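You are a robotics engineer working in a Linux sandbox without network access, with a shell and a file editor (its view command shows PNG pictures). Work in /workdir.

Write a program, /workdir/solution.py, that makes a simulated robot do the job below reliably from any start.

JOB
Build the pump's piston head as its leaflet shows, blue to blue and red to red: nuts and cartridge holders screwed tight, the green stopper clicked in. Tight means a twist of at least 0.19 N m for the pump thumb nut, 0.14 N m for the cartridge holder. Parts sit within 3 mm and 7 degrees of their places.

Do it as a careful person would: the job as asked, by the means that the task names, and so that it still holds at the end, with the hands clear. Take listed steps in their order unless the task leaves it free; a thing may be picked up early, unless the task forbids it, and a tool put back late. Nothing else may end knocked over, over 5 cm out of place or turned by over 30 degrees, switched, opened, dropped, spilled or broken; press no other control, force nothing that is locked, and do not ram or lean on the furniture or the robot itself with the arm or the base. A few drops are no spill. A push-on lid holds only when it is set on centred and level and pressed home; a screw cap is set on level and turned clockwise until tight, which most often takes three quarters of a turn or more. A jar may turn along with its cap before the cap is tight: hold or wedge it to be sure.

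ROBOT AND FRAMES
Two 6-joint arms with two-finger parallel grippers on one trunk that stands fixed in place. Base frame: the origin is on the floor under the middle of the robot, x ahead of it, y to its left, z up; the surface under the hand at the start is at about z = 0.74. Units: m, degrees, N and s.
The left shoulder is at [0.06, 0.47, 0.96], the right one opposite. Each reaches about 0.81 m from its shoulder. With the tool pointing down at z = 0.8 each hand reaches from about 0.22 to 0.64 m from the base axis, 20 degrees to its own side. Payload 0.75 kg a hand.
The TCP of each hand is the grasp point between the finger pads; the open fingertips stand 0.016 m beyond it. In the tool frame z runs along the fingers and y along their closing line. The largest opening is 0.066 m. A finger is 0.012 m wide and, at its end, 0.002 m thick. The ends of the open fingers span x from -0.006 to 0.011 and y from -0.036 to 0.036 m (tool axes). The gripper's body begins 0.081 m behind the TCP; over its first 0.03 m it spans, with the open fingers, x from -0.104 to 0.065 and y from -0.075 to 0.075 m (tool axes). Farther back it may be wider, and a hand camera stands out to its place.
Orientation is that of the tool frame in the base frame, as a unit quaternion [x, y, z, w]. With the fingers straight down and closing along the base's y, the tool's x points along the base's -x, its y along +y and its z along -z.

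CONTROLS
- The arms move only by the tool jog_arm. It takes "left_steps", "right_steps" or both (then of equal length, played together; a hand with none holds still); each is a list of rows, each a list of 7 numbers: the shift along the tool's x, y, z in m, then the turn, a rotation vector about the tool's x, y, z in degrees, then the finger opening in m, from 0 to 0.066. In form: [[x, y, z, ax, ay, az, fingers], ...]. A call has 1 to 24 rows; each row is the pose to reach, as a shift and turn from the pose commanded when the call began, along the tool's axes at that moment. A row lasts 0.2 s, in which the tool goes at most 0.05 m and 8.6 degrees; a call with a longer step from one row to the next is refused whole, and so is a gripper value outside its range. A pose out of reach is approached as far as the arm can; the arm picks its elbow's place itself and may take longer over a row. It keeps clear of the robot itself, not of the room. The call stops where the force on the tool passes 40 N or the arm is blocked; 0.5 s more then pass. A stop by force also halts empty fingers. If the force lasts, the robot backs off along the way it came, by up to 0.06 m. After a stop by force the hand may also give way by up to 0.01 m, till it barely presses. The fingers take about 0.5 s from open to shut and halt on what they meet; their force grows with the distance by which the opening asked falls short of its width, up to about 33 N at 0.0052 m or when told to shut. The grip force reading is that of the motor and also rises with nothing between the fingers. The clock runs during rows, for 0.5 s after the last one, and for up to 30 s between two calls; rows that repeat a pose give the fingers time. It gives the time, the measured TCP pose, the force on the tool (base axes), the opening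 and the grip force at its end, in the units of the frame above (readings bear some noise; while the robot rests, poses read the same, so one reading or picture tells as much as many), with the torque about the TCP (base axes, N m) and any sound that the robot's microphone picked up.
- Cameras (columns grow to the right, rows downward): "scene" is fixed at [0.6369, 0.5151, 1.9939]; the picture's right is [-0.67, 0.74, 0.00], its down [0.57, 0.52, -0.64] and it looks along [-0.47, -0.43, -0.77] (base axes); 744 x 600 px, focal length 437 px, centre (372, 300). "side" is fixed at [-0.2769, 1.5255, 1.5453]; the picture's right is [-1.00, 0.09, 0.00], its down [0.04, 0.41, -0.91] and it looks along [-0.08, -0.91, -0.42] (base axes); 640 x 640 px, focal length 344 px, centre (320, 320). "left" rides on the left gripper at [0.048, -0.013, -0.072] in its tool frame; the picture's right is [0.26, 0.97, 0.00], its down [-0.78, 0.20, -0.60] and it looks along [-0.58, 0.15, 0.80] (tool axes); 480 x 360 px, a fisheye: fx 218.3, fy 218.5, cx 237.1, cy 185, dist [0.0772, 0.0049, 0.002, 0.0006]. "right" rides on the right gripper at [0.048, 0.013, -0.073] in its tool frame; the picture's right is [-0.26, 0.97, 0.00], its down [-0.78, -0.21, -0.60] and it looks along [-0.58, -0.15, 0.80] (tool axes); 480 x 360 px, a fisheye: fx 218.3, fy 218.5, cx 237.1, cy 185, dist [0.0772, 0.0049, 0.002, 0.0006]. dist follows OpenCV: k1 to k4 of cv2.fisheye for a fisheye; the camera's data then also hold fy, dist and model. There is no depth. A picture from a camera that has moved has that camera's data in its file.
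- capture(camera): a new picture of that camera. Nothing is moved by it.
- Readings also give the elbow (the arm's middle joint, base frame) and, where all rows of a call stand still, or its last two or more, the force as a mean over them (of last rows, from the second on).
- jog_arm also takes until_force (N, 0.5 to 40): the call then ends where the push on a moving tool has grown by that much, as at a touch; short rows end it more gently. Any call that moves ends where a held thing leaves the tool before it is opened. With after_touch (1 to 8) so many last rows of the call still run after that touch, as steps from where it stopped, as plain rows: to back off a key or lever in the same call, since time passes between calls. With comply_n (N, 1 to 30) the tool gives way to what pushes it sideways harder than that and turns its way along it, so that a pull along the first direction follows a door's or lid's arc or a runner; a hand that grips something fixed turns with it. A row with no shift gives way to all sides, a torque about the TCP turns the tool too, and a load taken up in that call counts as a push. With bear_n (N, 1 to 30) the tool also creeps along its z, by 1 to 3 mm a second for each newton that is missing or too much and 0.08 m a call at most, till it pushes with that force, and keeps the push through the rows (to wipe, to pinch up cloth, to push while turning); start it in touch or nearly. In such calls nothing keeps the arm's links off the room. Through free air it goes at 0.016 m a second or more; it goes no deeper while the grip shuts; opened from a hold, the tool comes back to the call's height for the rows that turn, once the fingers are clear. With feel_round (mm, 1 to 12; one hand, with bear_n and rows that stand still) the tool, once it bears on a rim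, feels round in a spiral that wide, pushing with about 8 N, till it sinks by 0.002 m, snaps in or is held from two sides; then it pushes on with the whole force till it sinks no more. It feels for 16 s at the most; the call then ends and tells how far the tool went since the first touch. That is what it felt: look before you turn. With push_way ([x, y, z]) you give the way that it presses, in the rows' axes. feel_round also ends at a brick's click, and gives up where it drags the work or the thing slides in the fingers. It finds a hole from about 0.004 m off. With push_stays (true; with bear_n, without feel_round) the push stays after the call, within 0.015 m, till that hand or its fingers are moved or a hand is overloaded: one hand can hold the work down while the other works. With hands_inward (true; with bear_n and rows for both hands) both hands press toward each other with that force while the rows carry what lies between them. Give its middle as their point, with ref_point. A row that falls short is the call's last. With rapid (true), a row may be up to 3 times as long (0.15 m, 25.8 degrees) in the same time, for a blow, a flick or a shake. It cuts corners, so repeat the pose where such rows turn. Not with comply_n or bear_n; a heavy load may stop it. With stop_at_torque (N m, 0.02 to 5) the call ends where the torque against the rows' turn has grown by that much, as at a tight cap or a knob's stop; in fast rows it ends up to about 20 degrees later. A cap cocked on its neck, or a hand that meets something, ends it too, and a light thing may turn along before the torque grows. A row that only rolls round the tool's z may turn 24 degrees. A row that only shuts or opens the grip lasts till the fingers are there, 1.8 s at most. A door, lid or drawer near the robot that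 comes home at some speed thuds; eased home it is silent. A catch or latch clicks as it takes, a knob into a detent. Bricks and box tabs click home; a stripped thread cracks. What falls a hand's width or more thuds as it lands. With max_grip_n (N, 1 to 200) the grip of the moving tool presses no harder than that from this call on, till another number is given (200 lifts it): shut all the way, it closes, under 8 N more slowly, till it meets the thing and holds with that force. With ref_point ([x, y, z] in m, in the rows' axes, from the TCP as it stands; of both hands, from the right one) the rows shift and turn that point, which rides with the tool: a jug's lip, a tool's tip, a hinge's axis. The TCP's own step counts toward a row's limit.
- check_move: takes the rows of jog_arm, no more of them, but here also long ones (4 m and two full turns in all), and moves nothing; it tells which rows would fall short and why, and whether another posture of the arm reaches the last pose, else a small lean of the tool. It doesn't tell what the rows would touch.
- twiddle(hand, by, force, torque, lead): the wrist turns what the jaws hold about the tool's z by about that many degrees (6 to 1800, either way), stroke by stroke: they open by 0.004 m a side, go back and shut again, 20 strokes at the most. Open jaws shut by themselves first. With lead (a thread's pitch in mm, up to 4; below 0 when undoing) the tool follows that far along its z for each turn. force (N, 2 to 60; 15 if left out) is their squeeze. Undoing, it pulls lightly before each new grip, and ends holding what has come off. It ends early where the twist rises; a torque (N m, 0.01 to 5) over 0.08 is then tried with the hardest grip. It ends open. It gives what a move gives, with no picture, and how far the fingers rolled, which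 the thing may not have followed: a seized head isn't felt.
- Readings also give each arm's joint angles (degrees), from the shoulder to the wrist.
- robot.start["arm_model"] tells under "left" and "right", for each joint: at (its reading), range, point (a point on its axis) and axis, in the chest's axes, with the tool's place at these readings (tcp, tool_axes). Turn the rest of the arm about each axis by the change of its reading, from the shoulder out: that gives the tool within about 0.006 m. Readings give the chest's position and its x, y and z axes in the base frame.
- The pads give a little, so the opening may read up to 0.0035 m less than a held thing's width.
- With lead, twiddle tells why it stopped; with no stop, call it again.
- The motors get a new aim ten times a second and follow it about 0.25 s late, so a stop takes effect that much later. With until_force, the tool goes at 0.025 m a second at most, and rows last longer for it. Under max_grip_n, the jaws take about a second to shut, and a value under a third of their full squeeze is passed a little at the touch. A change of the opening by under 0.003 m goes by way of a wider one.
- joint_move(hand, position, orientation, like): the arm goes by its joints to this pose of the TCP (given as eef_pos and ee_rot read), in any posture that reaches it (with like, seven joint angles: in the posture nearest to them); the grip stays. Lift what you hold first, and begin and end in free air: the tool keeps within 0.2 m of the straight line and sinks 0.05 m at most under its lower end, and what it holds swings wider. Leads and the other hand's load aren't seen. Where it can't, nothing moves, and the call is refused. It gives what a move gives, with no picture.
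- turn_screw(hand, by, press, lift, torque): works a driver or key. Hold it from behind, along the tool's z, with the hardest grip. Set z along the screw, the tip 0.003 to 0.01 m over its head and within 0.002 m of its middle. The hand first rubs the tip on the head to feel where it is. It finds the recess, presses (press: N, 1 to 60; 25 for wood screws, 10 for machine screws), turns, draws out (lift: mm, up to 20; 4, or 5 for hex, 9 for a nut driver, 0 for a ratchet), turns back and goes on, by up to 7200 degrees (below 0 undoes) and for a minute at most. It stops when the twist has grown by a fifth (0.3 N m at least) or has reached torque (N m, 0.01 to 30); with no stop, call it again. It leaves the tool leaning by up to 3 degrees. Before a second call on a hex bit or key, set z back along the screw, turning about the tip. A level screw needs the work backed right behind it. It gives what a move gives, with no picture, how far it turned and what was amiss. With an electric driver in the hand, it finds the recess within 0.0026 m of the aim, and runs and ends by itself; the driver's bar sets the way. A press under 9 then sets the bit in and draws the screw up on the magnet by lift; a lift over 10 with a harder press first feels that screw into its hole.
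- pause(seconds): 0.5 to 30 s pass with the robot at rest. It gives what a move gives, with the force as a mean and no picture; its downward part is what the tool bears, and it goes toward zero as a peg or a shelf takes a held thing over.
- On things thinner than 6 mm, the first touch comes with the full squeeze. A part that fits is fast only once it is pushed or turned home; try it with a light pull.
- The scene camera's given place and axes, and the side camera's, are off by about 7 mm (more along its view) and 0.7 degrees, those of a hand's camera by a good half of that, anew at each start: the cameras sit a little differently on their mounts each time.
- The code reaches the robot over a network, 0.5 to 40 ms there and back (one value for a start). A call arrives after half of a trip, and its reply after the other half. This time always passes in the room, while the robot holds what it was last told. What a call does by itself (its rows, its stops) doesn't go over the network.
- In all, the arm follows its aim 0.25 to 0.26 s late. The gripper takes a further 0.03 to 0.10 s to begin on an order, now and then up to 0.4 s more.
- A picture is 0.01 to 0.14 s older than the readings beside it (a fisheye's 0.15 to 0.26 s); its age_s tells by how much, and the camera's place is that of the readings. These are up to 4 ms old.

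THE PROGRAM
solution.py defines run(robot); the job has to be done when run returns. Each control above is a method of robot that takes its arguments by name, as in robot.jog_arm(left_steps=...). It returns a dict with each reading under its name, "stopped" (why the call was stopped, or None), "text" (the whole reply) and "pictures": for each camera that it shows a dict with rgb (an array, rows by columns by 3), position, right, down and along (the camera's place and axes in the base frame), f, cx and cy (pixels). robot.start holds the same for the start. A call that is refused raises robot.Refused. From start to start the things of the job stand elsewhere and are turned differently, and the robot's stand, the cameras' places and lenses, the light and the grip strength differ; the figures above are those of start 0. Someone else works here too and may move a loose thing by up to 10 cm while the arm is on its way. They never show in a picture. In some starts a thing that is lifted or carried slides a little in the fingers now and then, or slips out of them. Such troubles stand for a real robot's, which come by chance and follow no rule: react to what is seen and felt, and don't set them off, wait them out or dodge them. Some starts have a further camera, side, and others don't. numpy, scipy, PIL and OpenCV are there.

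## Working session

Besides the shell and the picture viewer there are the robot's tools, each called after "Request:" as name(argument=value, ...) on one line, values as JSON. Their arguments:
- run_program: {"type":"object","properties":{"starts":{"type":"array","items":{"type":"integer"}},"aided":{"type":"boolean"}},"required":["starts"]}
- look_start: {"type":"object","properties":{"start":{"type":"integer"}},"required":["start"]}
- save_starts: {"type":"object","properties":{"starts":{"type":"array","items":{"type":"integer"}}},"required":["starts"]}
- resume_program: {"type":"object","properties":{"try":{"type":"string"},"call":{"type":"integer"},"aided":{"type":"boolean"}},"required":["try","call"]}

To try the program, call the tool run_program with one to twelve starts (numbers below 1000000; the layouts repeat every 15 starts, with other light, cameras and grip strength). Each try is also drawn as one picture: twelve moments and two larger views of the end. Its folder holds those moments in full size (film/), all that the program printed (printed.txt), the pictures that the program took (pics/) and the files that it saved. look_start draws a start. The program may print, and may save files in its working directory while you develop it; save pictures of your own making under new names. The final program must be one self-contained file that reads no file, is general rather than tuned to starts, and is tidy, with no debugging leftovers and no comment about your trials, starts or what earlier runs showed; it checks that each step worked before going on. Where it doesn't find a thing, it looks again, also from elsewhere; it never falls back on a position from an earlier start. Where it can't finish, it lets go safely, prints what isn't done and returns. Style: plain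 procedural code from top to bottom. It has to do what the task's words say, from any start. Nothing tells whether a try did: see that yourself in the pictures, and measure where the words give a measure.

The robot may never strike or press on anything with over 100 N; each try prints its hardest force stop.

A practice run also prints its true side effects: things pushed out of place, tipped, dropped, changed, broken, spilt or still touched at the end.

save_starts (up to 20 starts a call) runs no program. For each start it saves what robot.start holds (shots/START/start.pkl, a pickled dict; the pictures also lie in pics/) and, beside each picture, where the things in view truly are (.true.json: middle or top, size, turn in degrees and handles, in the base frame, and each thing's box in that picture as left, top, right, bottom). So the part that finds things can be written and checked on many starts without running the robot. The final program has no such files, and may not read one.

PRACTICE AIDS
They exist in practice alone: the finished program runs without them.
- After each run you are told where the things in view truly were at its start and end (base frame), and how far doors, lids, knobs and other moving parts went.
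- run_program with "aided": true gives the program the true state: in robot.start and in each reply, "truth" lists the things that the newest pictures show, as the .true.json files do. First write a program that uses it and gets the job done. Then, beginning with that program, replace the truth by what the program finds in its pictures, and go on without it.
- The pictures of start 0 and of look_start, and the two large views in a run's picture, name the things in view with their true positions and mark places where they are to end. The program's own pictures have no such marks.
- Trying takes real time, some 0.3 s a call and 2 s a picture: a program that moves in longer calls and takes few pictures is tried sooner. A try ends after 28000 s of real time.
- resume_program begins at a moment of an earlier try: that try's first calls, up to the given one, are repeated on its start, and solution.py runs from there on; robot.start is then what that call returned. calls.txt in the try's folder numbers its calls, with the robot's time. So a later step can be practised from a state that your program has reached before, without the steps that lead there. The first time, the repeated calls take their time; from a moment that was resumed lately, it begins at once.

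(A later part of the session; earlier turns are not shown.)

```bash
cd /workdir && awk '/FIT pump head/{f=1} f' runs/024_start95/log.txt | cut -c1-200 | head -120
```

```text
 344.0 FIT pump head 0.00
 344.0 TAKE pump head right cost 16.11 direct False from [  35.19 -224.76   -0.3    -0.18   -0.  ] lean 10 cant 0 q [ 22.  58.  50.  10.  68. -72.] to [  24. -224.]
 356.1   see v40 cam 0.72/399 fits 0.79/0.79 0.79/0.79 moved [-0.71 -0.43 -0.12  0.19  0.03 -0.28]
 357.8    glide [ 0.29 -1.13 -1.29 -0.3   0.41 -0.01] F [-1.8 -0.4  2.7] w 65.8
 359.2    gripped 26 N [ 0.59 -1.03  0.12 -0.27  0.3   0.06] F [-0.4 -0.1  6.4] w 49.7
 367.4   hold v41 cam 0.86/169 fits 0.68/0.41 0.68/0.41 0.68/0.41 moved [-0.01 -0.28  1.33 -0.   -0.27  0.07] camjump [ 0.16 -0.12 -1.56] at [  25.75 -222.87   20.97   -0.38    0.12]
 369.1    glide [ 2.86 -0.2   3.77 -0.04 -0.66 -0.24] F [1.9 1.5 0.3] w 49.7
 369.1   hold v42 cam 0.82/161 fits 0.69/0.42 0.69/0.42 0.69/0.42 moved [-0.02 -0.02  0.01  0.    0.03 -0.01] camjump [-0.08  0.22  0.12] at [  26.96 -224.01    9.91   -0.56   -0.02]
 370.2    steer [-0.21 -0.37  0.81 -0.12  0.22  0.16] F [-12.6  -6.   -1.5] w 49.7
 371.2    press [  25.6  -222.74    1.52   -0.12   -0.2 ] F [-3.2 -2.7  0.4] w 49.7
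 372.1    press [  25.27 -222.96    1.03   -0.05   -0.17] F [ 0.   0.5 -0.5] w 49.7
 373.1    press [  23.63 -224.46    0.72    0.43    0.28] F [-10.3  -4.1  -0.1] w 49.7
 376.7   see v43 cam 0.79/204 fits 0.76/0.76 0.76/0.76 moved [ 0.82 -0.25 -0.22  0.18 -0.    0.04]
 376.7 TAKE pump head right cost 6.97 direct True from [  24.82 -224.26   -0.22   -0.     -0.18] lean 55 cant 0 q [  13.   46.   95.   97.   37. -131.] to [0. 0.]
 380.5   see v44 cam 0.56/101 fits 0.70/0.49 0.70/0.49 moved [ 0.24 -1.98  0.17 -0.16  0.13 -0.19]
 382.2    glide [ 1.22  0.12 -0.25 -0.18 -0.26 -0.04] F [-6.9 -1.4  4.6] w 65.8
 383.6    gripped 26 N [ 1.06  0.96  1.72 -0.17 -0.41  0.1 ] F [-6.9 -2.5  3.9] w 49.7
 388.7    unlocated 0.00 0.00
 388.7   hold v45 cam 0.00/0 fits 0.43/0.26 0.53/0.32 0.55/0.33 moved [-2.06 -1.    0.9   0.14  0.03  1.63] camjump [ 0. -0.  0.] at [ -0.21  -1.66 149.7   -0.65   0.29]
 390.3    glide [ 0.83 -0.58  0.65 -0.71 -0.56  0.09] F [ 2.4  1.1 -0.6] w 49.7
 390.3    unlocated 0.00 0.00
 390.3   hold v46 cam 0.00/0 fits 0.53/0.32 0.54/0.32 0.50/0.30 moved [ 0.04  0.02 -0.03 -0.01 -0.02 -0.04] camjump [ 0. -0.  0.] at [  1.08  -0.82 133.67  -0.58   0.72]
 391.4    steer [ 0.3  -0.36  1.32 -0.6   0.11 -0.24] F [-12.6  -6.2  -2.3] w 49.7
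 392.3    press [  0.44   0.68 127.85   0.46   0.26] F [-14.3  -8.4  -0.5] w 49.7
 393.3    press [  1.32   0.53 127.96  -0.11   0.77] F [-14.2  -8.2  -0.4] w 49.7
 394.2    press [  0.74   0.18 127.27   0.65   1.  ] F [-12.6  -6.8   0.3] w 49.7
 399.6    glide [ 1.9  -2.11 -0.84 -0.67 -0.16 -0.38] F [-4.2 -1.7 -7.3] w 49.7
 399.6    unlocated 0.00 0.00
 399.6   hold v47 cam 0.00/0 fits 0.41/0.25 0.50/0.30 0.63/0.38 moved [ 0.09 -5.79  0.06  1.11 -0.16  0.15] camjump [ 0. -0.  0.] at [  2.    -8.12 132.54  -0.32  -0.45]
 400.7    steer [ 3.35 -1.36  1.42  2.73 -0.2  -0.24] F [-5.3 -3.4 -0.6] w 49.7
 401.6    steer [ 0.47  0.18  0.7   3.23  0.97 -0.22] F [-14.   -8.3  -2.3] w 49.7
 402.6    press [  0.44   1.09 130.88   0.83  -3.58] F [4.9 2.5 2.2] w 49.7
 403.5    press [  0.04  -0.25 128.28   0.85  -2.87] F [-11.3  -5.7   0.6] w 49.7
 404.4    press [  0.88   0.16 127.76   0.78  -2.96] F [3.6 2.4 2.6] w 49.7
 405.4    press [  0.57  -0.08 127.25   0.72  -2.83] F [7.8 4.7 3.3] w 49.7
 410.2    glide [ 0.42  0.46 -1.06 -0.49 -0.42  0.08] F [ 1.8  1.4 -9.1] w 49.7
 410.2    unlocated 0.00 0.00
 410.2   hold v48 cam 0.00/0 fits 0.39/0.23 0.59/0.35 0.71/0.43 moved [-0.2  -1.46  0.3  -2.53  0.06  0.03] camjump [0. 0. 0.] at [  0.26  -2.47 132.57  -0.36   3.02]
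 411.3    steer [ 1.79 -0.23  3.08 -2.85 -0.67 -0.12] F [-2.4 -0.8  0.5] w 49.7
 412.3    steer [ 0.7   0.16  0.32 -2.94 -0.02 -0.1 ] F [-11.5  -7.7  -1.9] w 49.7
 413.2    steer [ 0.54  0.21  0.33 -3.    0.08 -0.13] F [-11.6  -7.4   0.7] w 49.7
 414.2    press [  0.99  -0.39 130.37  -0.09   3.12] F [-14.5  -9.3   2. ] w 49.7
 415.1    press [  1.07  -0.77 129.86   0.01   3.57] F [-14.2  -8.6   2. ] w 49.7
 421.2    glide [ 1.07 -1.58 -2.75 -0.46 -0.25 -0.29] F [14.7  9.1 -6.2] w 49.7
 421.2    unlocated 0.00 0.00
 421.2   hold v49 cam 0.00/0 fits 0.60/0.36 0.60/0.36 0.62/0.37 moved [ 0.02 -0.43  0.44  0.53  0.01  0.15] camjump [ 0. -0.  0.] at [  1.23  -0.87 133.63  -0.23  -0.06]
 422.3    steer [ 0.82 -2.04  0.06  0.35 -0.04  0.18] F [-15.9 -10.3  -1.5] w 49.7
 423.2    steer [ 1.6  -0.51  1.07  0.92  0.12 -0.05] F [-2.9 -2.2 -1.4] w 49.7
 424.3    steer [ 0.04  0.01  1.3   1.01  0.96 -0.17] F [-14.9  -8.8  -2.8] w 49.7
 425.2    press [  1.12   2.38 131.49   0.96  -1.43] F [1.3 0.  1.7] w 49.7
 426.2    press [  0.06   0.79 128.     0.82  -0.76] F [-14.5  -7.3  -0.3] w 49.7
 427.1    press [  0.78   0.94 128.07   0.79  -0.81] F [-6.2 -3.9  2.1] w 49.7
 428.1    press [  0.83   1.08 127.79   0.78  -0.93] F [5.5 3.7 3.2] w 49.7
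 434.4    glide [ 0.87 -0.23 -2.39 -0.3  -0.19 -0.05] F [16.4  9.5 -5.6] w 49.7
 434.4    unlocated 0.00 0.00
 434.4   hold v50 cam 0.00/0 fits 0.69/0.42 0.69/0.42 0.70/0.42 moved [ 0.02  0.04 -0.41 -0.48 -0.13 -0.12] camjump [-0.  0.  0.] at [ -0.3   -0.68 131.05  -0.32   0.79]
 435.4    steer [ 0.55 -0.56 -0.45 -0.91 -0.45  0.06] F [ 2.1  1.3 -0.4] w 49.7
 436.4    steer [ 0.52 -0.49 -0.14 -0.88 -0.32 -0.02] F [-16.1  -9.2  -2.6] w 49.7
 437.3    steer [-0.82 -0.13  1.25 -0.81  0.24  0.09] F [-15.7 -10.1  -2.7] w 49.7
 438.2    press [ -1.52   0.38 128.07   0.19   0.68] F [-8.6 -5.4  0.3] w 49.7
 439.2    press [  0.73   0.58 128.34   0.06   0.98] F [-15.2  -8.6   0.5] w 49.7
 440.1    press [  0.58   0.39 128.75   0.59   1.28] F [-13.7  -7.7   1. ] w 49.7
 445.1    glide [ 1.11 -1.27 -1.57 -0.69  0.04 -0.57] F [ 5.5  3.5 -7. ] w 49.7
 445.1    unlocated 0.00 0.00
 445.1   hold v51 cam 0.00/0 fits 0.63/0.38 0.64/0.38 0.66/0.39 moved [ 0.15  0.06  0.19  0.2  -0.22  0.06] camjump [ 0. -0.  0.] at [  2.27  -2.04 133.52  -0.18   0.49]
 446.1    steer [ 1.32 -0.06  1.86  0.14 -0.7  -0.1 ] F [-9.9 -5.3 -1.8] w 49.7
 447.1    steer [ 0.41 -0.32  1.07  0.08 -0.35 -0.01] F [-11.   -6.   -2.6] w 49.7
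 448.0    press [  1.34  -0.36 127.57   0.22  -0.16] F [-14.4  -8.3   0.9] w 49.7
 449.0    press [  1.92   0.09 127.65   0.12  -0.23] F [-4.8 -3.3  1.6] w 49.7
 449.9    press [  1.91   0.05 127.65   0.13  -0.17] F [-6.6 -4.   2. ] w 49.7
 456.0    glide [ 0.02 -1.65 -2.82 -0.64 -0.09  0.06] F [18.4 11.  -5.8] w 49.7
 456.0    unlocated 0.00 0.00
 456.0   hold v52 cam 0.00/0 fits 0.67/0.40 0.71/0.43 0.71/0.43 moved [ 0.03 -0.04 -0.13 -0.   -0.07 -0.04] camjump [ 0. -0.  0.] at [ -0.15  -4.5  130.84  -0.17   0.64]
 457.2    steer [ 1.46 -1.54 -0.91 -0.33 -0.46 -0.31] F [-8.1 -5.  -2. ] w 49.7
 458.1    press [ -0.67  -3.53 127.66  -0.13  -0.01] F [3.4 1.  2.7] w 49.7
 459.1    press [ -0.16  -3.3  127.67  -0.15  -0.03] F [-4.  -2.6  2. ] w 49.7
 460.0    press [ -0.15  -2.66 127.87  -0.4   -0.31] F [-9.3 -7.   1.2] w 49.7
 461.4    glide [-0.62  0.62  1.83 -0.32 -0.65 -0.05] F [-15.  -10.1  -1.8] w 49.7
 461.4    unlocated 0.00 0.00
 461.4   hold v53 cam 0.00/0 fits 0.69/0.41 0.72/0.43 0.72/0.44 moved [ 0.06  0.12 -0.04 -0.06 -0.14  0.07] camjump [ 0. -0.  0.] at [ -0.09   3.22 135.71  -0.78   0.38]
 462.4    steer [ 1.27 -0.25  1.13 -0.88 -1.16 -0.12] F [ 1.   1.3 -1.6] w 49.7
 463.3    steer [-0.14 -0.07 -0.72 -0.97 -0.66  0.09] F [-16.3 -10.1  -2.2] w 49.7
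 464.3    press [  1.41   2.58 128.44  -0.64   0.98] F [-7.7 -5.5  0.6] w 49.7
 465.2    press [  1.34   2.77 128.35  -0.56   0.96] F [-6.8 -3.2  0.3] w 49.7
 466.2    press [  1.17   2.95 128.34  -0.74   0.86] F [-5.3 -3.7  0.9] w 49.7
 466.2   WORKED pump head calls 58 reached -1.34 of 47.00 q [ 32.  57.  43.  55.  55. -77.]
 472.4    unlocated 0.00 0.00
 472.4   hold v54 cam 0.00/0 fits 0.68/0.41 0.71/0.43 0.71/0.43 moved [-0.15  0.21 -0.03  0.1   0.23  0.01] camjump [0. 0. 0.] at [  2.46   2.61 151.82  -1.12   0.95]
 474.0    unlocated 0.00 0.00
 474.0   hold v55 cam 0.00/0 fits 0.71/0.43 0.72/0.43 0.71/0.43 moved [-0.06 -0.13 -0.03  0.04  0.16 -0.05] camjump [-0. -0.  0.] at [  0.79  -1.47 145.02   0.22   0.29]
 475.7    glide [ 1.31 -1.47 -1.14 -0.25 -0.25 -0.42] F [ 4.2  2.2 -0.5] w 49.7
 475.7    unlocated 0.00 0.00
 475.7   hold v56 cam 0.00/0 fits 0.70/0.42 0.70/0.42 0.70/0.42 moved [-0.02  0.05  0.02  0.02  0.01  0.01] camjump [ 0. -0.  0.] at [  1.28  -1.5  131.92  -0.24   0.23]
 476.8    steer [-0.79 -0.83 -1.55 -0.03  0.04  0.11] F [-11.7  -6.7  -1.8] w 49.7
 477.7    press [  0.12  -0.52 127.47   0.02  -0.09] F [-8.1 -4.5  1.4] w 49.7
 478.8    press [  1.86   0.69 127.33  -0.02  -0.23] F [-15.2  -8.1   1.1] w 49.7
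 479.7    press [  1.87   0.74 127.34   0.14  -0.3 ] F [-5.6 -2.7  3. ] w 49.7
 484.6    glide [-0.32 -0.21 -1.11 -0.38 -0.07 -0.04] F [18.6  9.5 -6.9] w 49.7
 484.6    unlocated 0.00 0.00
 484.6   hold v57 cam 0.00/0 fits 0.66/0.40 0.71/0.43 0.71/0.43 moved [ 0.14  0.09  0.05 -0.06 -0.19 -0.04] camjump [-0. -0.  0.] at [ -0.16  -0.26 132.36  -0.26   0.44]
 485.7    press [  1.31   0.07 127.59  -0.21   0.47] F [-12.8  -9.4   2. ] w 49.7
 486.8    press [  1.43   0.68 127.59  -0.12   0.09] F [-9.5 -4.5  0.6] w 49.7
 487.7    press [  0.96   0.6  127.68   0.05   0.21] F [5.8 3.8 1.4] w 49.7
 493.0    glide [ 0.38 -1.4  -1.88 -0.46 -0.01 -0.18] F [ 9.4  6.4 -7.3] w 49.7
 493.0    unlocated 0.00 0.00
 493.0   hold v58 cam 0.00/0 fits 0.66/0.40 0.67/0.40 0.66/0.40 moved [-0.05  0.06  0.03  0.18  0.07 -0.06] camjump [0. 0. 0.] at [  0.14  -2.79 131.92   0.06   0.28]
 494.2    steer [ 1.39 -1.14  2.52  0.22 -0.56  0.12] F [-2.5 -1.3 -0.9] w 49.7
 495.1    steer [ 0.26 -0.36  1.85  0.64  0.05 -0.01] F [ 4.2  1.6 -1. ] w 49.7
 496.1    press [  0.23  -1.22 127.57   0.31  -0.83] F [-7.4 -5.1  0.7] w 49.7
 497.0    press [  0.57  -1.07 127.56   0.49  -0.8 ] F [-5.9 -3.6  1.5] w 49.7
 498.0    press [  0.6   -1.04 127.57   0.48  -0.79] F [-5.7 -3.2  1.3] w 49.7
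 502.5    glide [ 0.88  0.58  0.77 -0.1  -0.18 -0.09] F [-1.4 -0.4 -8.1] w 49.7
 502.5    unlocated 0.00 0.00
 502.5   hold v59 cam 0.00/0 fits 0.64/0.38 0.70/0.42 0.71/0.43 moved [ 0.19 -0.15 -0.15 -0.62 -0.31  0.1 ] camjump [-0.  0.  0.] at [  1.25   1.69 134.2   -0.49   0.72]
 503.6    steer [ 0.41 -0.49  2.23 -1.2  -0.22  0.05] F [-7.5 -4.2 -1.6] w 49.7
 504.5    press [  1.22   2.48 128.04   0.34   0.79] F [-14.7  -9.3   1. ] w 49.7
 505.5    press [  1.76   2.75 128.13   0.24   0.87] F [-7.6 -5.6  1.8] w 49.7
 506.4    press [  0.95   1.83 127.44   0.62   1.22] F [7.1 3.2 5.1] w 49.8
 513.1    glide [ 3.01 -0.41 -1.41 -0.57  0.06 -0.44] F [16.6 10.5 -6.2] w 49.7
 513.1    unlocated 0.00 0.00
```

```bash
cd /workdir && cat src/22_kit.py src/30_arms.py
```

```text
# ---------------------------------------------------------------- the kit

# The tray's frame stands on its floor under the middle of the drive block; y points to the blue side.
TRAY_FLOOR, TABLE_TOP = 0.746, 0.740
TRAY_LOW, TRAY_HIGH = np.array([-210, -349.5]) * MM, np.array([108.7, 349.5]) * MM
TRAY_COLOUR = (0.44, 0.58, 0.52)
STANDS = [(-80.6, -49.3, 234.4, 315.6, 0, 17.5), (-78.5, -51.3, -243.3, -166.3, 0, 11.2),
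          (-75.2, -54.4, -300.1, -279.4, 0, 9.1)]
FIXTURES = shape(filling=STANDS + [(-52, 52, -92, 92, 0, 130)])
TRAY = shape(
    boxes=STANDS, outline=[(-210, 108.7, -349.5, 349.5, -6, 2.4)],
    filling=[(-210, 108.7, -349.5, 349.5, -6, 0), (-210, -205, -349.5, 349.5, -6, 2.4),
             (104, 108.7, -349.5, 349.5, -6, 2.4), (-210, 108.7, -349.5, -345, -6, 2.4),
             (-210, 108.7, 345, 349.5, -6, 2.4)],
    rings=[((-64.9, -229.8, 11.2), 6.2, 2), ((-64.9, -179.8, 11.2), 6.2, 2), ((-64.8, -289.7, 9.1), 3.1, 2)],
    lines=[((-189, -60, 0.3), (-189, 60, 0.3))] + [((-206, y, 0.3), (-189, y, 0.3)) for y in (-60, 60)])
DRIVE = shape(boxes=[(-25.1, 25.1, -78, 78, 12, 49.4)], outline=[(-51.3, 51.3, -91.8, 91.8, 0, 15)],
              filling=[(-52, 52, -92, 92, 0, 13)], lathes=[(0, y, [(2.85, 49.4), (2.85, 124), (1, 127)]) for y in (-63, 63)],
              rings=mirrored(((0, 25, 49.4), 7.9, 2), ((-41.1, 25, 15), 7.8, 2)))
# The label and the stands, which are as pale as steel.
PALE_SPOTS = shape(filling=[(-210, -185, -65, 65, 0, 20)] + [(*stand[:5], 40) for stand in STANDS])
TABLE = shape(filling=[(-2000, 2000, -2000, 2000, -200, -6)])
PISTON_STANDS = np.array([(-65, 250), (-65, 300)]) * MM
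LEAFLET = shape(filling=[(0, 20, -210, 210, -10, 297)],
                lines=[((0, -210, z), (0, 210, z)) for z in (0, 297)] + [((0, y, 0), (0, y, 297)) for y in (-210, 210)])
TRUNK = SimpleNamespace(T=np.eye(4), shape=shape(filling=[(-200, 186, -650, 650, 700, 840)]))

PISTON = turned([(7.9, 0), (7.9, 25.5), (4, 25.5), (4, 66), (2.5, 68)], [(7.9, 0), (7.9, 25.5), (3.2, 67.5)])
NUT = turned([(8, 0), (8, 4.9), (12.7, 4.9), (12.7, 16.7)], [(12.7, 4.9), (12.7, 16.7), (3, 16.7)])
CARTRIDGE = turned([(5.9, 0), (5.9, 27.5), (3, 27.5), (3, 31.5)], [(5.7, 0.7), (5.9, 27.5), (3, 31.5)])
HOLDER = turned([(12.9, 0), (12.9, 37.1)], [(12.9, 0.4), (12.9, 37.1), (11.6, 38), (1.7, 37.9)])
STOPPER = turned([(2.8, 0), (3.3, 7.4), (4.7, 7.4), (4.7, 38), (7.3, 38), (7.3, 58.4)],
                 [(2.8, 0), (4.7, 7.4), (7.3, 38), (7.3, 58.4), (5.8, 59.7)])
HOUSING = shape(boxes=[(-25.1, 25.1, -78, 78, 0, 29.7)],
                rings=mirrored(((0, 25, 29.7), 4.1, 2), ((0, 63, 29.7), 3.1, 2)))
HEAD = shape(boxes=[(-25.1, 25.1, -78, 78, 0, 33.5)], lathes=[(0, y, [(8, 33.5), (8, 41.5)]) for y in (-25, 25)],
             rings=[((0, 0, 33.5), 2.9, 2)] + mirrored(((0, 63, 33.5), 2.9, 2), ((0, 25, 41.2), 5.8, 2),
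                                                      ((-18.5, 25, 33.5), 3.9, 2), ((-25.1, 25, 17.6), 6.3, 0)))


# Colours as ranges of hue in degrees, saturation and value, with the table's grey as white.
BRASS, ORANGE = ((31, 62), (0.33, 1), (0.4, 2)), ((13, 31), (0.38, 1), (0.5, 2))
TAN, TEAL = ((27, 52), (0.18, 0.55), (0.5, 2)), ((176, 198), (0.36, 1), (0.25, 2))
BLUE, RED = ((208, 240), (0.33, 1), (0.2, 2)), ((-14, 13), (0.3, 1), (0.2, 2))
GREEN, BLACK = ((110, 140), (0.36, 1), (0.2, 2)), ((175, 480), (0, 0.3), (0, 0.6))
WHITE, STEEL = ((0, 360), (0, 0.18), (1.02, 3)), ((0, 360), (0, 0.18), (0.52, 3))


def kind(form, size, colour, face, grip, seats, levels, holes=(), lead=0, tight=0, hood=0, heft=0):
    """A kind of part, from millimetres.

    size: width, height and, of a block, length; face: the height at which its colour shows best;
    grip: height and width where the fingertips hold it; seats: y of its places on the drive block;
    levels: the height of its foot where it meets its guide, where it may be let go and when it is home;
    holes: y of the dark holes by which a pale part is told from the table;
    lead: the pitch of its thread; tight: the twist in N m at which that is tight;
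    hood: how far it passes loosely over another part before it meets its guide;
    heft: the share that its weight adds to an arm's sag.
    """
    width, height, long = np.array([*size, 0][:3]) * MM
    entry_z, release_z, seat_z = np.array(levels) * MM
    return SimpleNamespace(shape=form, radius=width / 2, height=height, long=long, colour=colour, face=face * MM,
                           grip_height=grip[0] * MM, grip_width=grip[1] * MM, seats=np.array(seats) * MM,
                           seat_z=seat_z, entry=entry_z - seat_z, release=release_z - seat_z,
                           holes=np.array(holes) * MM, lead=lead * MM, tight=tight, hood=hood * MM, heft=heft)


# In the leaflet's order.
KINDS = {
    "piston": kind(PISTON, (16, 68), STEEL, 25, (50, 8), (25, -25), (49.4, 28, 28), heft=0.05),
    "guide bush": kind(collar(12, 12), (24, 12), BRASS, 12, (6, 24), (25, -25), (96, 78, 53.7), heft=0.04),
    "wash seal": kind(collar(10, 9), (20, 9), BLACK, 9, (4.5, 20), (25, -25), (96, 80, 65.7)),
    "wash housing": kind(HOUSING, (50, 30, 156), WHITE, 30, (15, 50), (0,), (127, 49.4, 49.4),
                         holes=(-63, -25, 25, 63), heft=0.3),
    "piston seal": kind(collar(10, 9), (20, 9), ORANGE, 9, (4.5, 20), (25, -25), (96, 85, 79.4)),
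    "pump head": kind(HEAD, (50, 42, 156), TAN, 33, (18, 50), (0,), (127, 80, 80), heft=0.37),
    "thumb nut": kind(NUT, (26, 17), TEAL, 15, (9, 26), (63, -63), (127, 119.7, 114), lead=1, tight=0.19),
    "inlet cartridge": kind(CARTRIDGE, (12, 32), BLUE, 12, (21, 12), (25,), (122, 104, 104)),
    "outlet cartridge": kind(CARTRIDGE, (12, 32), RED, 12, (21, 12), (-25,), (122, 104, 104)),
    "cartridge holder": kind(HOLDER, (26, 38), STEEL, 38, (24, 26), (25, -25), (122, 118.3, 114),
                             holes=(0,), lead=1.5, tight=0.14, hood=14, heft=0.13),
    "stopper": kind(STOPPER, (15, 60), GREEN, 49, (48, 15), (0,), (114, 106, 106)),
}


def seat_pose(name, y):
    return cell.drive.T @ pose((0, y, KINDS[name].seat_z))


def plan_grid(low, high, pitch):
    """Places (x, y) of a map with x down its rows."""
    return np.dstack(np.meshgrid(*(np.arange(a, b, pitch) for a, b in zip(low, high)), indexing="ij"))


def on_tray(places):
    return ((places > TRAY_LOW) & (places < TRAY_HIGH)).all(-1)


def stand_heights(places):
    """The height of the stand at or close to each place; zero where there is none."""
    return np.max([top * MM * (np.abs(places / MM - ((x0 + x1) / 2, (y0 + y1) / 2))
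                               < ((x1 - x0) / 2 + 5, (y1 - y0) / 2 + 15)).all(-1) for x0, x1, y0, y1, _, top in STANDS], 0)


def floor_points(places, height=0.0):
    """Points at this height over the tray's floor or the table, for places (x, y) in the tray's frame."""
    levels = height + np.where(on_tray(places), 0, TABLE_TOP - TRAY_FLOOR)
    return carried(cell.tray.T, np.concatenate([places, levels[..., None]], -1))

# ---------------------------------------------------------------- the arms

UPPER_ARM, FOREARM, HAND = np.array([0.05955, 0, 0.3]), 0.3, 0.1997
JOINT_SIGNS = {"left": np.array([-1, 1, 1, -1, 1, -1]), "right": np.ones(6)}
JOINT_LOW = np.array([-85, -45, 35, -110, 14, -168]) * DEG
JOINT_HIGH = np.array([85, 68, 150, 110, 122, 168]) * DEG
# Per joint, how far it moves the fingertips for each radian, roughly.
LEVERS = np.array([0.6, 0.6, 0.4, 0.2, 0.2, 0.06])
WIDEST = 0.066


def chain(arm, q):
    """The tool's pose at these joint angles, with the joints' axes and origins."""
    waist = rot_z(q[0])
    elbow = arm.shoulder + waist @ rot_y(q[1]) @ UPPER_ARM
    forearm = waist @ rot_y(q[1] + q[2] - np.pi / 2) @ rot_x(q[3])
    wrist = elbow + FOREARM * forearm[:, 0]
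    hand = forearm @ rot_y(q[4])
    axes = np.array([UP, waist[:, 1], waist[:, 1], forearm[:, 0], forearm[:, 1], hand[:, 0]])
    origins = np.array([arm.shoulder, arm.shoulder, elbow, wrist, wrist, wrist])
    return pose(wrist + HAND * hand[:, 0], hand @ rot_x(q[5]) @ rot_y(np.pi / 2)), axes, origins


def jacobian(arm, q):
    T, axes, origins = chain(arm, q)
    return np.vstack([np.cross(axes, T[:3, 3] - origins).T, axes.T])


def posture(arm, T):
    """Joint angles, elbow up, for one tool pose or an array of them."""
    wrist = T[..., :3, 3] - HAND * T[..., :3, 2] - arm.shoulder
    upper, kink = length(UPPER_ARM), np.arctan2(UPPER_ARM[0], UPPER_ARM[2])
    bend = np.arccos(np.clip((length(wrist) ** 2 - upper ** 2 - FOREARM ** 2) / (2 * upper * FOREARM), -1, 1))
    waist = np.arctan2(wrist[..., 1], wrist[..., 0])
    shoulder = (np.arctan2(length(wrist[..., :2]), wrist[..., 2]) - kink
                - np.arctan2(FOREARM * np.sin(bend), upper + FOREARM * np.cos(bend)))
    angles = np.stack([waist, shoulder + bend + kink - np.pi / 2], -1)
    forearm = Rotation.from_euler("ZY", angles.reshape(-1, 2)).as_matrix().reshape(T[..., :3, :3].shape)
    rest = np.swapaxes(forearm, -1, -2) @ T[..., :3, :3] @ rot_y(-np.pi / 2)
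    return np.stack([waist, shoulder, bend + kink, np.arctan2(rest[..., 1, 0], -rest[..., 2, 0]),
                     np.arccos(np.clip(rest[..., 0, 0], -1, 1)), np.arctan2(rest[..., 0, 1], rest[..., 0, 2])], -1)


def leeway(q):
    """How far a posture stays from the nearest joint limit; negative where it is out of reach."""
    return np.minimum(q - JOINT_LOW, JOINT_HIGH - q).min(-1)


def take_readings(reply):
    """Stores a reply's readings. The joint angles are refined by the tool's pose, which reads finer."""
    cell.reply = reply
    cell.sounds += [line for line in reply["text"].splitlines() if line.startswith("heard")]
    for hand, arm in cell.arms.items():
        q = np.delete(reply[hand + "_joint angles"], 2) * JOINT_SIGNS[hand] * DEG
        read = pose(reply[hand + "_eef_pos"], Rotation.from_quat(reply[hand + "_ee_rot"]).as_matrix())
        slope = jacobian(arm, q)
        weighted = slope.T @ np.linalg.inv(spread(0.05, 0.1))
        arm.q = q + np.linalg.solve(weighted @ slope + np.eye(6) / (0.03 * DEG) ** 2,
                                    weighted @ step_between(chain(arm, q)[0], read))
        arm.opening = reply[hand + "_grip_width"]


def error_terms(arm, q):
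    """The ways in which the true tool pose departs from the read one, each scaled by its likely size."""
    T = chain(arm, q)[0]
    tray_turn = 3 * DEG * np.r_[np.cross(UP, T[:3, 3] - cell.tray.T[:3, 3]), UP]
    return np.c_[jacobian(arm, q) * (0.5, 0.25, 0.25, 2.7, 2.2, 3) * DEG, np.sqrt(spread((12, 12, 1.5), 0.15)), tray_turn,
                 np.kron(np.eye(2), rot_z(q[0])) @ np.sqrt(spread((2, 2, 0), 0.1)),
                 np.kron(np.eye(2), T[:3, :3]) @ np.sqrt(spread(0.8, 0.25))]


def local_errors(postures, others):
    """The covariance of those errors that only similar postures share."""
    return np.kron(np.exp(-length(postures[:, None] - others) / (60 * DEG)), spread(1.0, 0.3))


def weigh_fixes(arm):
    """Prepares an arm's camera fixes for pose_error; to be called whenever they change."""
    arm.postures = np.reshape([fix.q for fix in arm.fixes], (-1, 6))
    arm.terms = np.vstack([error_terms(arm, q) for q in [arm.q, *arm.postures]])[6:]
    arm.precision = np.linalg.inv(arm.terms @ arm.terms.T + local_errors(arm.postures, arm.postures)
                                  + block_diag(np.zeros((0, 0)), *[fix.spread for fix in arm.fixes]))
    arm.weights = arm.precision @ np.ravel([fix.error for fix in arm.fixes])


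def shared_errors(arm, q):
    """The covariance of the error at a posture with those at the arm's fixes."""
    return error_terms(arm, q) @ arm.terms.T + local_errors(q[None], arm.postures)


def pose_error(arm, q):
    """The step from the read to the true tool pose, as the camera's fixes tell."""
    return shared_errors(arm, q) @ arm.weights


def pose_doubt(arm):
    """The covariance of the true tool pose."""
    terms, shared = error_terms(arm, arm.q), shared_errors(arm, arm.q)
    return terms @ terms.T + local_errors(arm.q[None], arm.q[None]) - shared @ arm.precision @ shared.T


def tool_pose(arm):
    """Where the tool truly is."""
    return moved(chain(arm, arm.q)[0], pose_error(arm, arm.q))


def motor_angles(arm, T):
    """The joint readings at which the tool truly stands at T."""
    q = posture(arm, T)
    for _ in range(3):
        q = posture(arm, moved(T, -pose_error(arm, q)))
    return q


def outreach(q):
    """How far the elbow and the wrist stand out from the shoulder, seen from above."""
    elbow = UPPER_ARM[0] * np.cos(q[..., 1]) + UPPER_ARM[2] * np.sin(q[..., 1])
    return elbow, elbow + FOREARM * np.sin(q[..., 1] + q[..., 2])


def holds_block(arm):
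    return bool(arm.load and arm.load.kind.long)


def joint_lag(arm, q, way):
    """How far each joint rests from its aim after moving this way (-1 to 1), by sag and friction."""
    load = np.dot(outreach(q), (7.6, 12.5)) + 0.2
    sag = np.array([0, 0.19 * load, 0.36, 0, 0.1, 0]) * DEG * (1 + arm.load.kind.heft if arm.load else 1)
    friction = np.array([0.19, 0.54 + 0.09 * load, 0.46, 0.22, 0.27, 0.25]) * DEG
    return sag - way * friction + (1 - way) / 2 * arm.lags[0] + (1 + way) / 2 * arm.lags[1]


def send(arm, aims, openings=None, **options):
    """Sends joint aims as rows, dividing the steps that are too long for one row.

    With a block at arm's length the shoulder is near its limit, and rises only if it is led slowly.
    """
    rows, last = [], arm.aim
    stride = 3 if options.get("rapid") else 1
    for aim, opening in zip(aims, np.broadcast_to(arm.asked if openings is None else openings, len(aims))):
        step = step_between(chain(arm, last)[0], chain(arm, aim)[0])
        count = 1 + int(max(length(step[:3]) / 0.047, length(step[3:]) / (8.2 * DEG)) / stride)
        if holds_block(arm):
            count += int(max(last[1] - aim[1], 0) / np.interp(outreach(last)[1], (0.5, 0.57), (2.5 * DEG, 0.2 * DEG)))
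        rows += [(last + (aim - last) * (i + 1) / count, float(np.clip(opening, 0, WIDEST))) for i in range(count)]
        last = aim
    for first in range(0, len(rows), 24):
        start, steps = inverse(chain(arm, arm.aim)[0]), []
        for arm.aim, arm.asked in rows[first:first + 24]:
            T = start @ chain(arm, arm.aim)[0]
            steps.append([*T[:3, 3].tolist(), *(turn_vector(T[:3, :3]) / DEG).tolist(), arm.asked])
        take_readings(cell.robot.jog_arm(**{arm.hand + "_steps": steps}, **options))
        if cell.reply["stopped"]:
            guess_aim(arm)
            raise Trouble(f"a move was {cell.reply['stopped']}")
        if arm.aim_known and length((arm.q - arm.aim) * LEVERS) > 0.06:
            arm.aim_known = False
            restate(arm, np.clip(arm.q, JOINT_LOW, JOINT_HIGH))
            raise Trouble(f"the {arm.hand} arm does not follow")


def guess_aim(arm):
    """After a stop the robot's aim is taken from where the arm rests, until it is restated."""
    arm.way, arm.aim_known = np.zeros(6), False
    arm.aim = arm.q - joint_lag(arm, arm.q, arm.way)


def leading_aims(arm, start, postures):
    """Aims that lead the joints from start through these postures, ahead of their friction."""
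    aims = []
    for last, q in zip([start, *postures], postures):
        arm.way = np.clip(arm.way + (q - last) * LEVERS / (0.4 * MM), -1, 1)
        aims.append(q - joint_lag(arm, q, arm.way))
    return aims


def follow(arm, postures, free=True):
    """Takes the arm through these postures. Where a move in free air ends tells more of the joints' lags."""
    run = (postures[-1] - [arm.q, *postures][-2]) * LEVERS
    aims = leading_aims(arm, arm.q, postures)
    send(arm, aims + aims[-1:])
    if free and arm.aim_known:
        miss = np.clip(arm.q - postures[-1], -0.4 * DEG, 0.4 * DEG) * (np.abs(run) > 0.8 * MM)
        arm.lags += 0.25 * miss * np.array([arm.way < 0, arm.way > 0])


def glide(arm, goal, pace):
    """Moves the tool straight to a true pose, by pace in each row and slower at the end."""
    start = chain(arm, arm.q)[0]
    step = step_between(start, chain(arm, motor_angles(arm, goal))[0])
    count = 2 + int(max(length(step[:3]) / pace, length(step[3:]) / (6 * DEG)))
    shares = 1 - (1 - np.arange(1, count + 1) / count) ** 1.4
    follow(arm, [posture(arm, moved(start, share * step)) for share in shares])


def steer(arm, frame, goal, press=0.0):
    """One fine step that takes a frame riding on the tool to the place and heading of goal.

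    Waist and elbow stay held by their friction, the shoulder only lowers, by press more than needed,
    and the wrist, whose joints stick least, does the rest.
    """
    read, axes, origins = chain(arm, arm.q)
    slope = np.vstack([np.cross(axes, (read @ frame)[:3, 3] - origins).T, axes.T])[[0, 1, 5, 2]]
    miss, turn = step_between(tool_pose(arm) @ frame, goal)[[0, 1, 5, 2]], np.zeros(6)
    turn[1] = max(np.linalg.solve(slope[:, [1, 3, 4, 5]], miss)[0], 0)
    turn[3:] = np.clip(np.linalg.solve(slope[:3, 3:], (miss - slope @ turn)[:3]), -4 * DEG, 4 * DEG)
    arm.way = np.r_[0, 1, 0, np.clip(turn[3:] / (0.12 * DEG), -0.7, 0.7)]
    aim = arm.q + turn - joint_lag(arm, arm.q, arm.way)
    aim[1] -= press / slope[3, 1]
    stuck = (arm.aim + 0.6 * turn - aim) * turn > 0
    aim[3:] = np.where(stuck, arm.aim + 0.6 * turn, aim)[3:]
    send(arm, [0.25 * arm.aim + 0.75 * aim, aim])


def settle(arm, frame, goal, tolerance):
    """Steers a frame over goal, for as long as it is off and has not sunk too low."""
    for _ in range(3):
        miss = (tool_pose(arm) @ frame - goal)[:3, 3]
        if (length(miss[:2]) < tolerance and miss[2] < 2.5 * MM) or miss[2] < -0.5 * MM:
            break
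        steer(arm, frame, goal)


def sink(arm, depth, pace=0.005):
    """Lowers the aim straight down by depth from where the tool stands, pressing where it is held up."""
    start = chain(arm, arm.q)[0]
    follow(arm, [posture(arm, shifted(start, -down * UP))
                 for down in np.linspace(0, depth, 2 + int(abs(depth) / pace))[1:]], free=False)


def relax(arm):
    """Takes all push out of the joints."""
    arm.way = np.zeros(6)
    send(arm, [arm.q - joint_lag(arm, arm.q, arm.way)])


def set_grip(arm, opening):
    send(arm, [arm.aim] * 3, opening)


def restate(arm, q):
    """Moves by the joints to a posture in free air, after which the robot's aim is known exactly."""
    aim = q - joint_lag(arm, q, np.zeros(6))
    T = chain(arm, aim)[0]
    take_readings(cell.robot.joint_move(hand=arm.hand, position=T[:3, 3].tolist(),
                                        orientation=Rotation.from_matrix(T[:3, :3]).as_quat().tolist()))
    arm.aim, arm.way, arm.aim_known = aim, np.zeros(6), True
```

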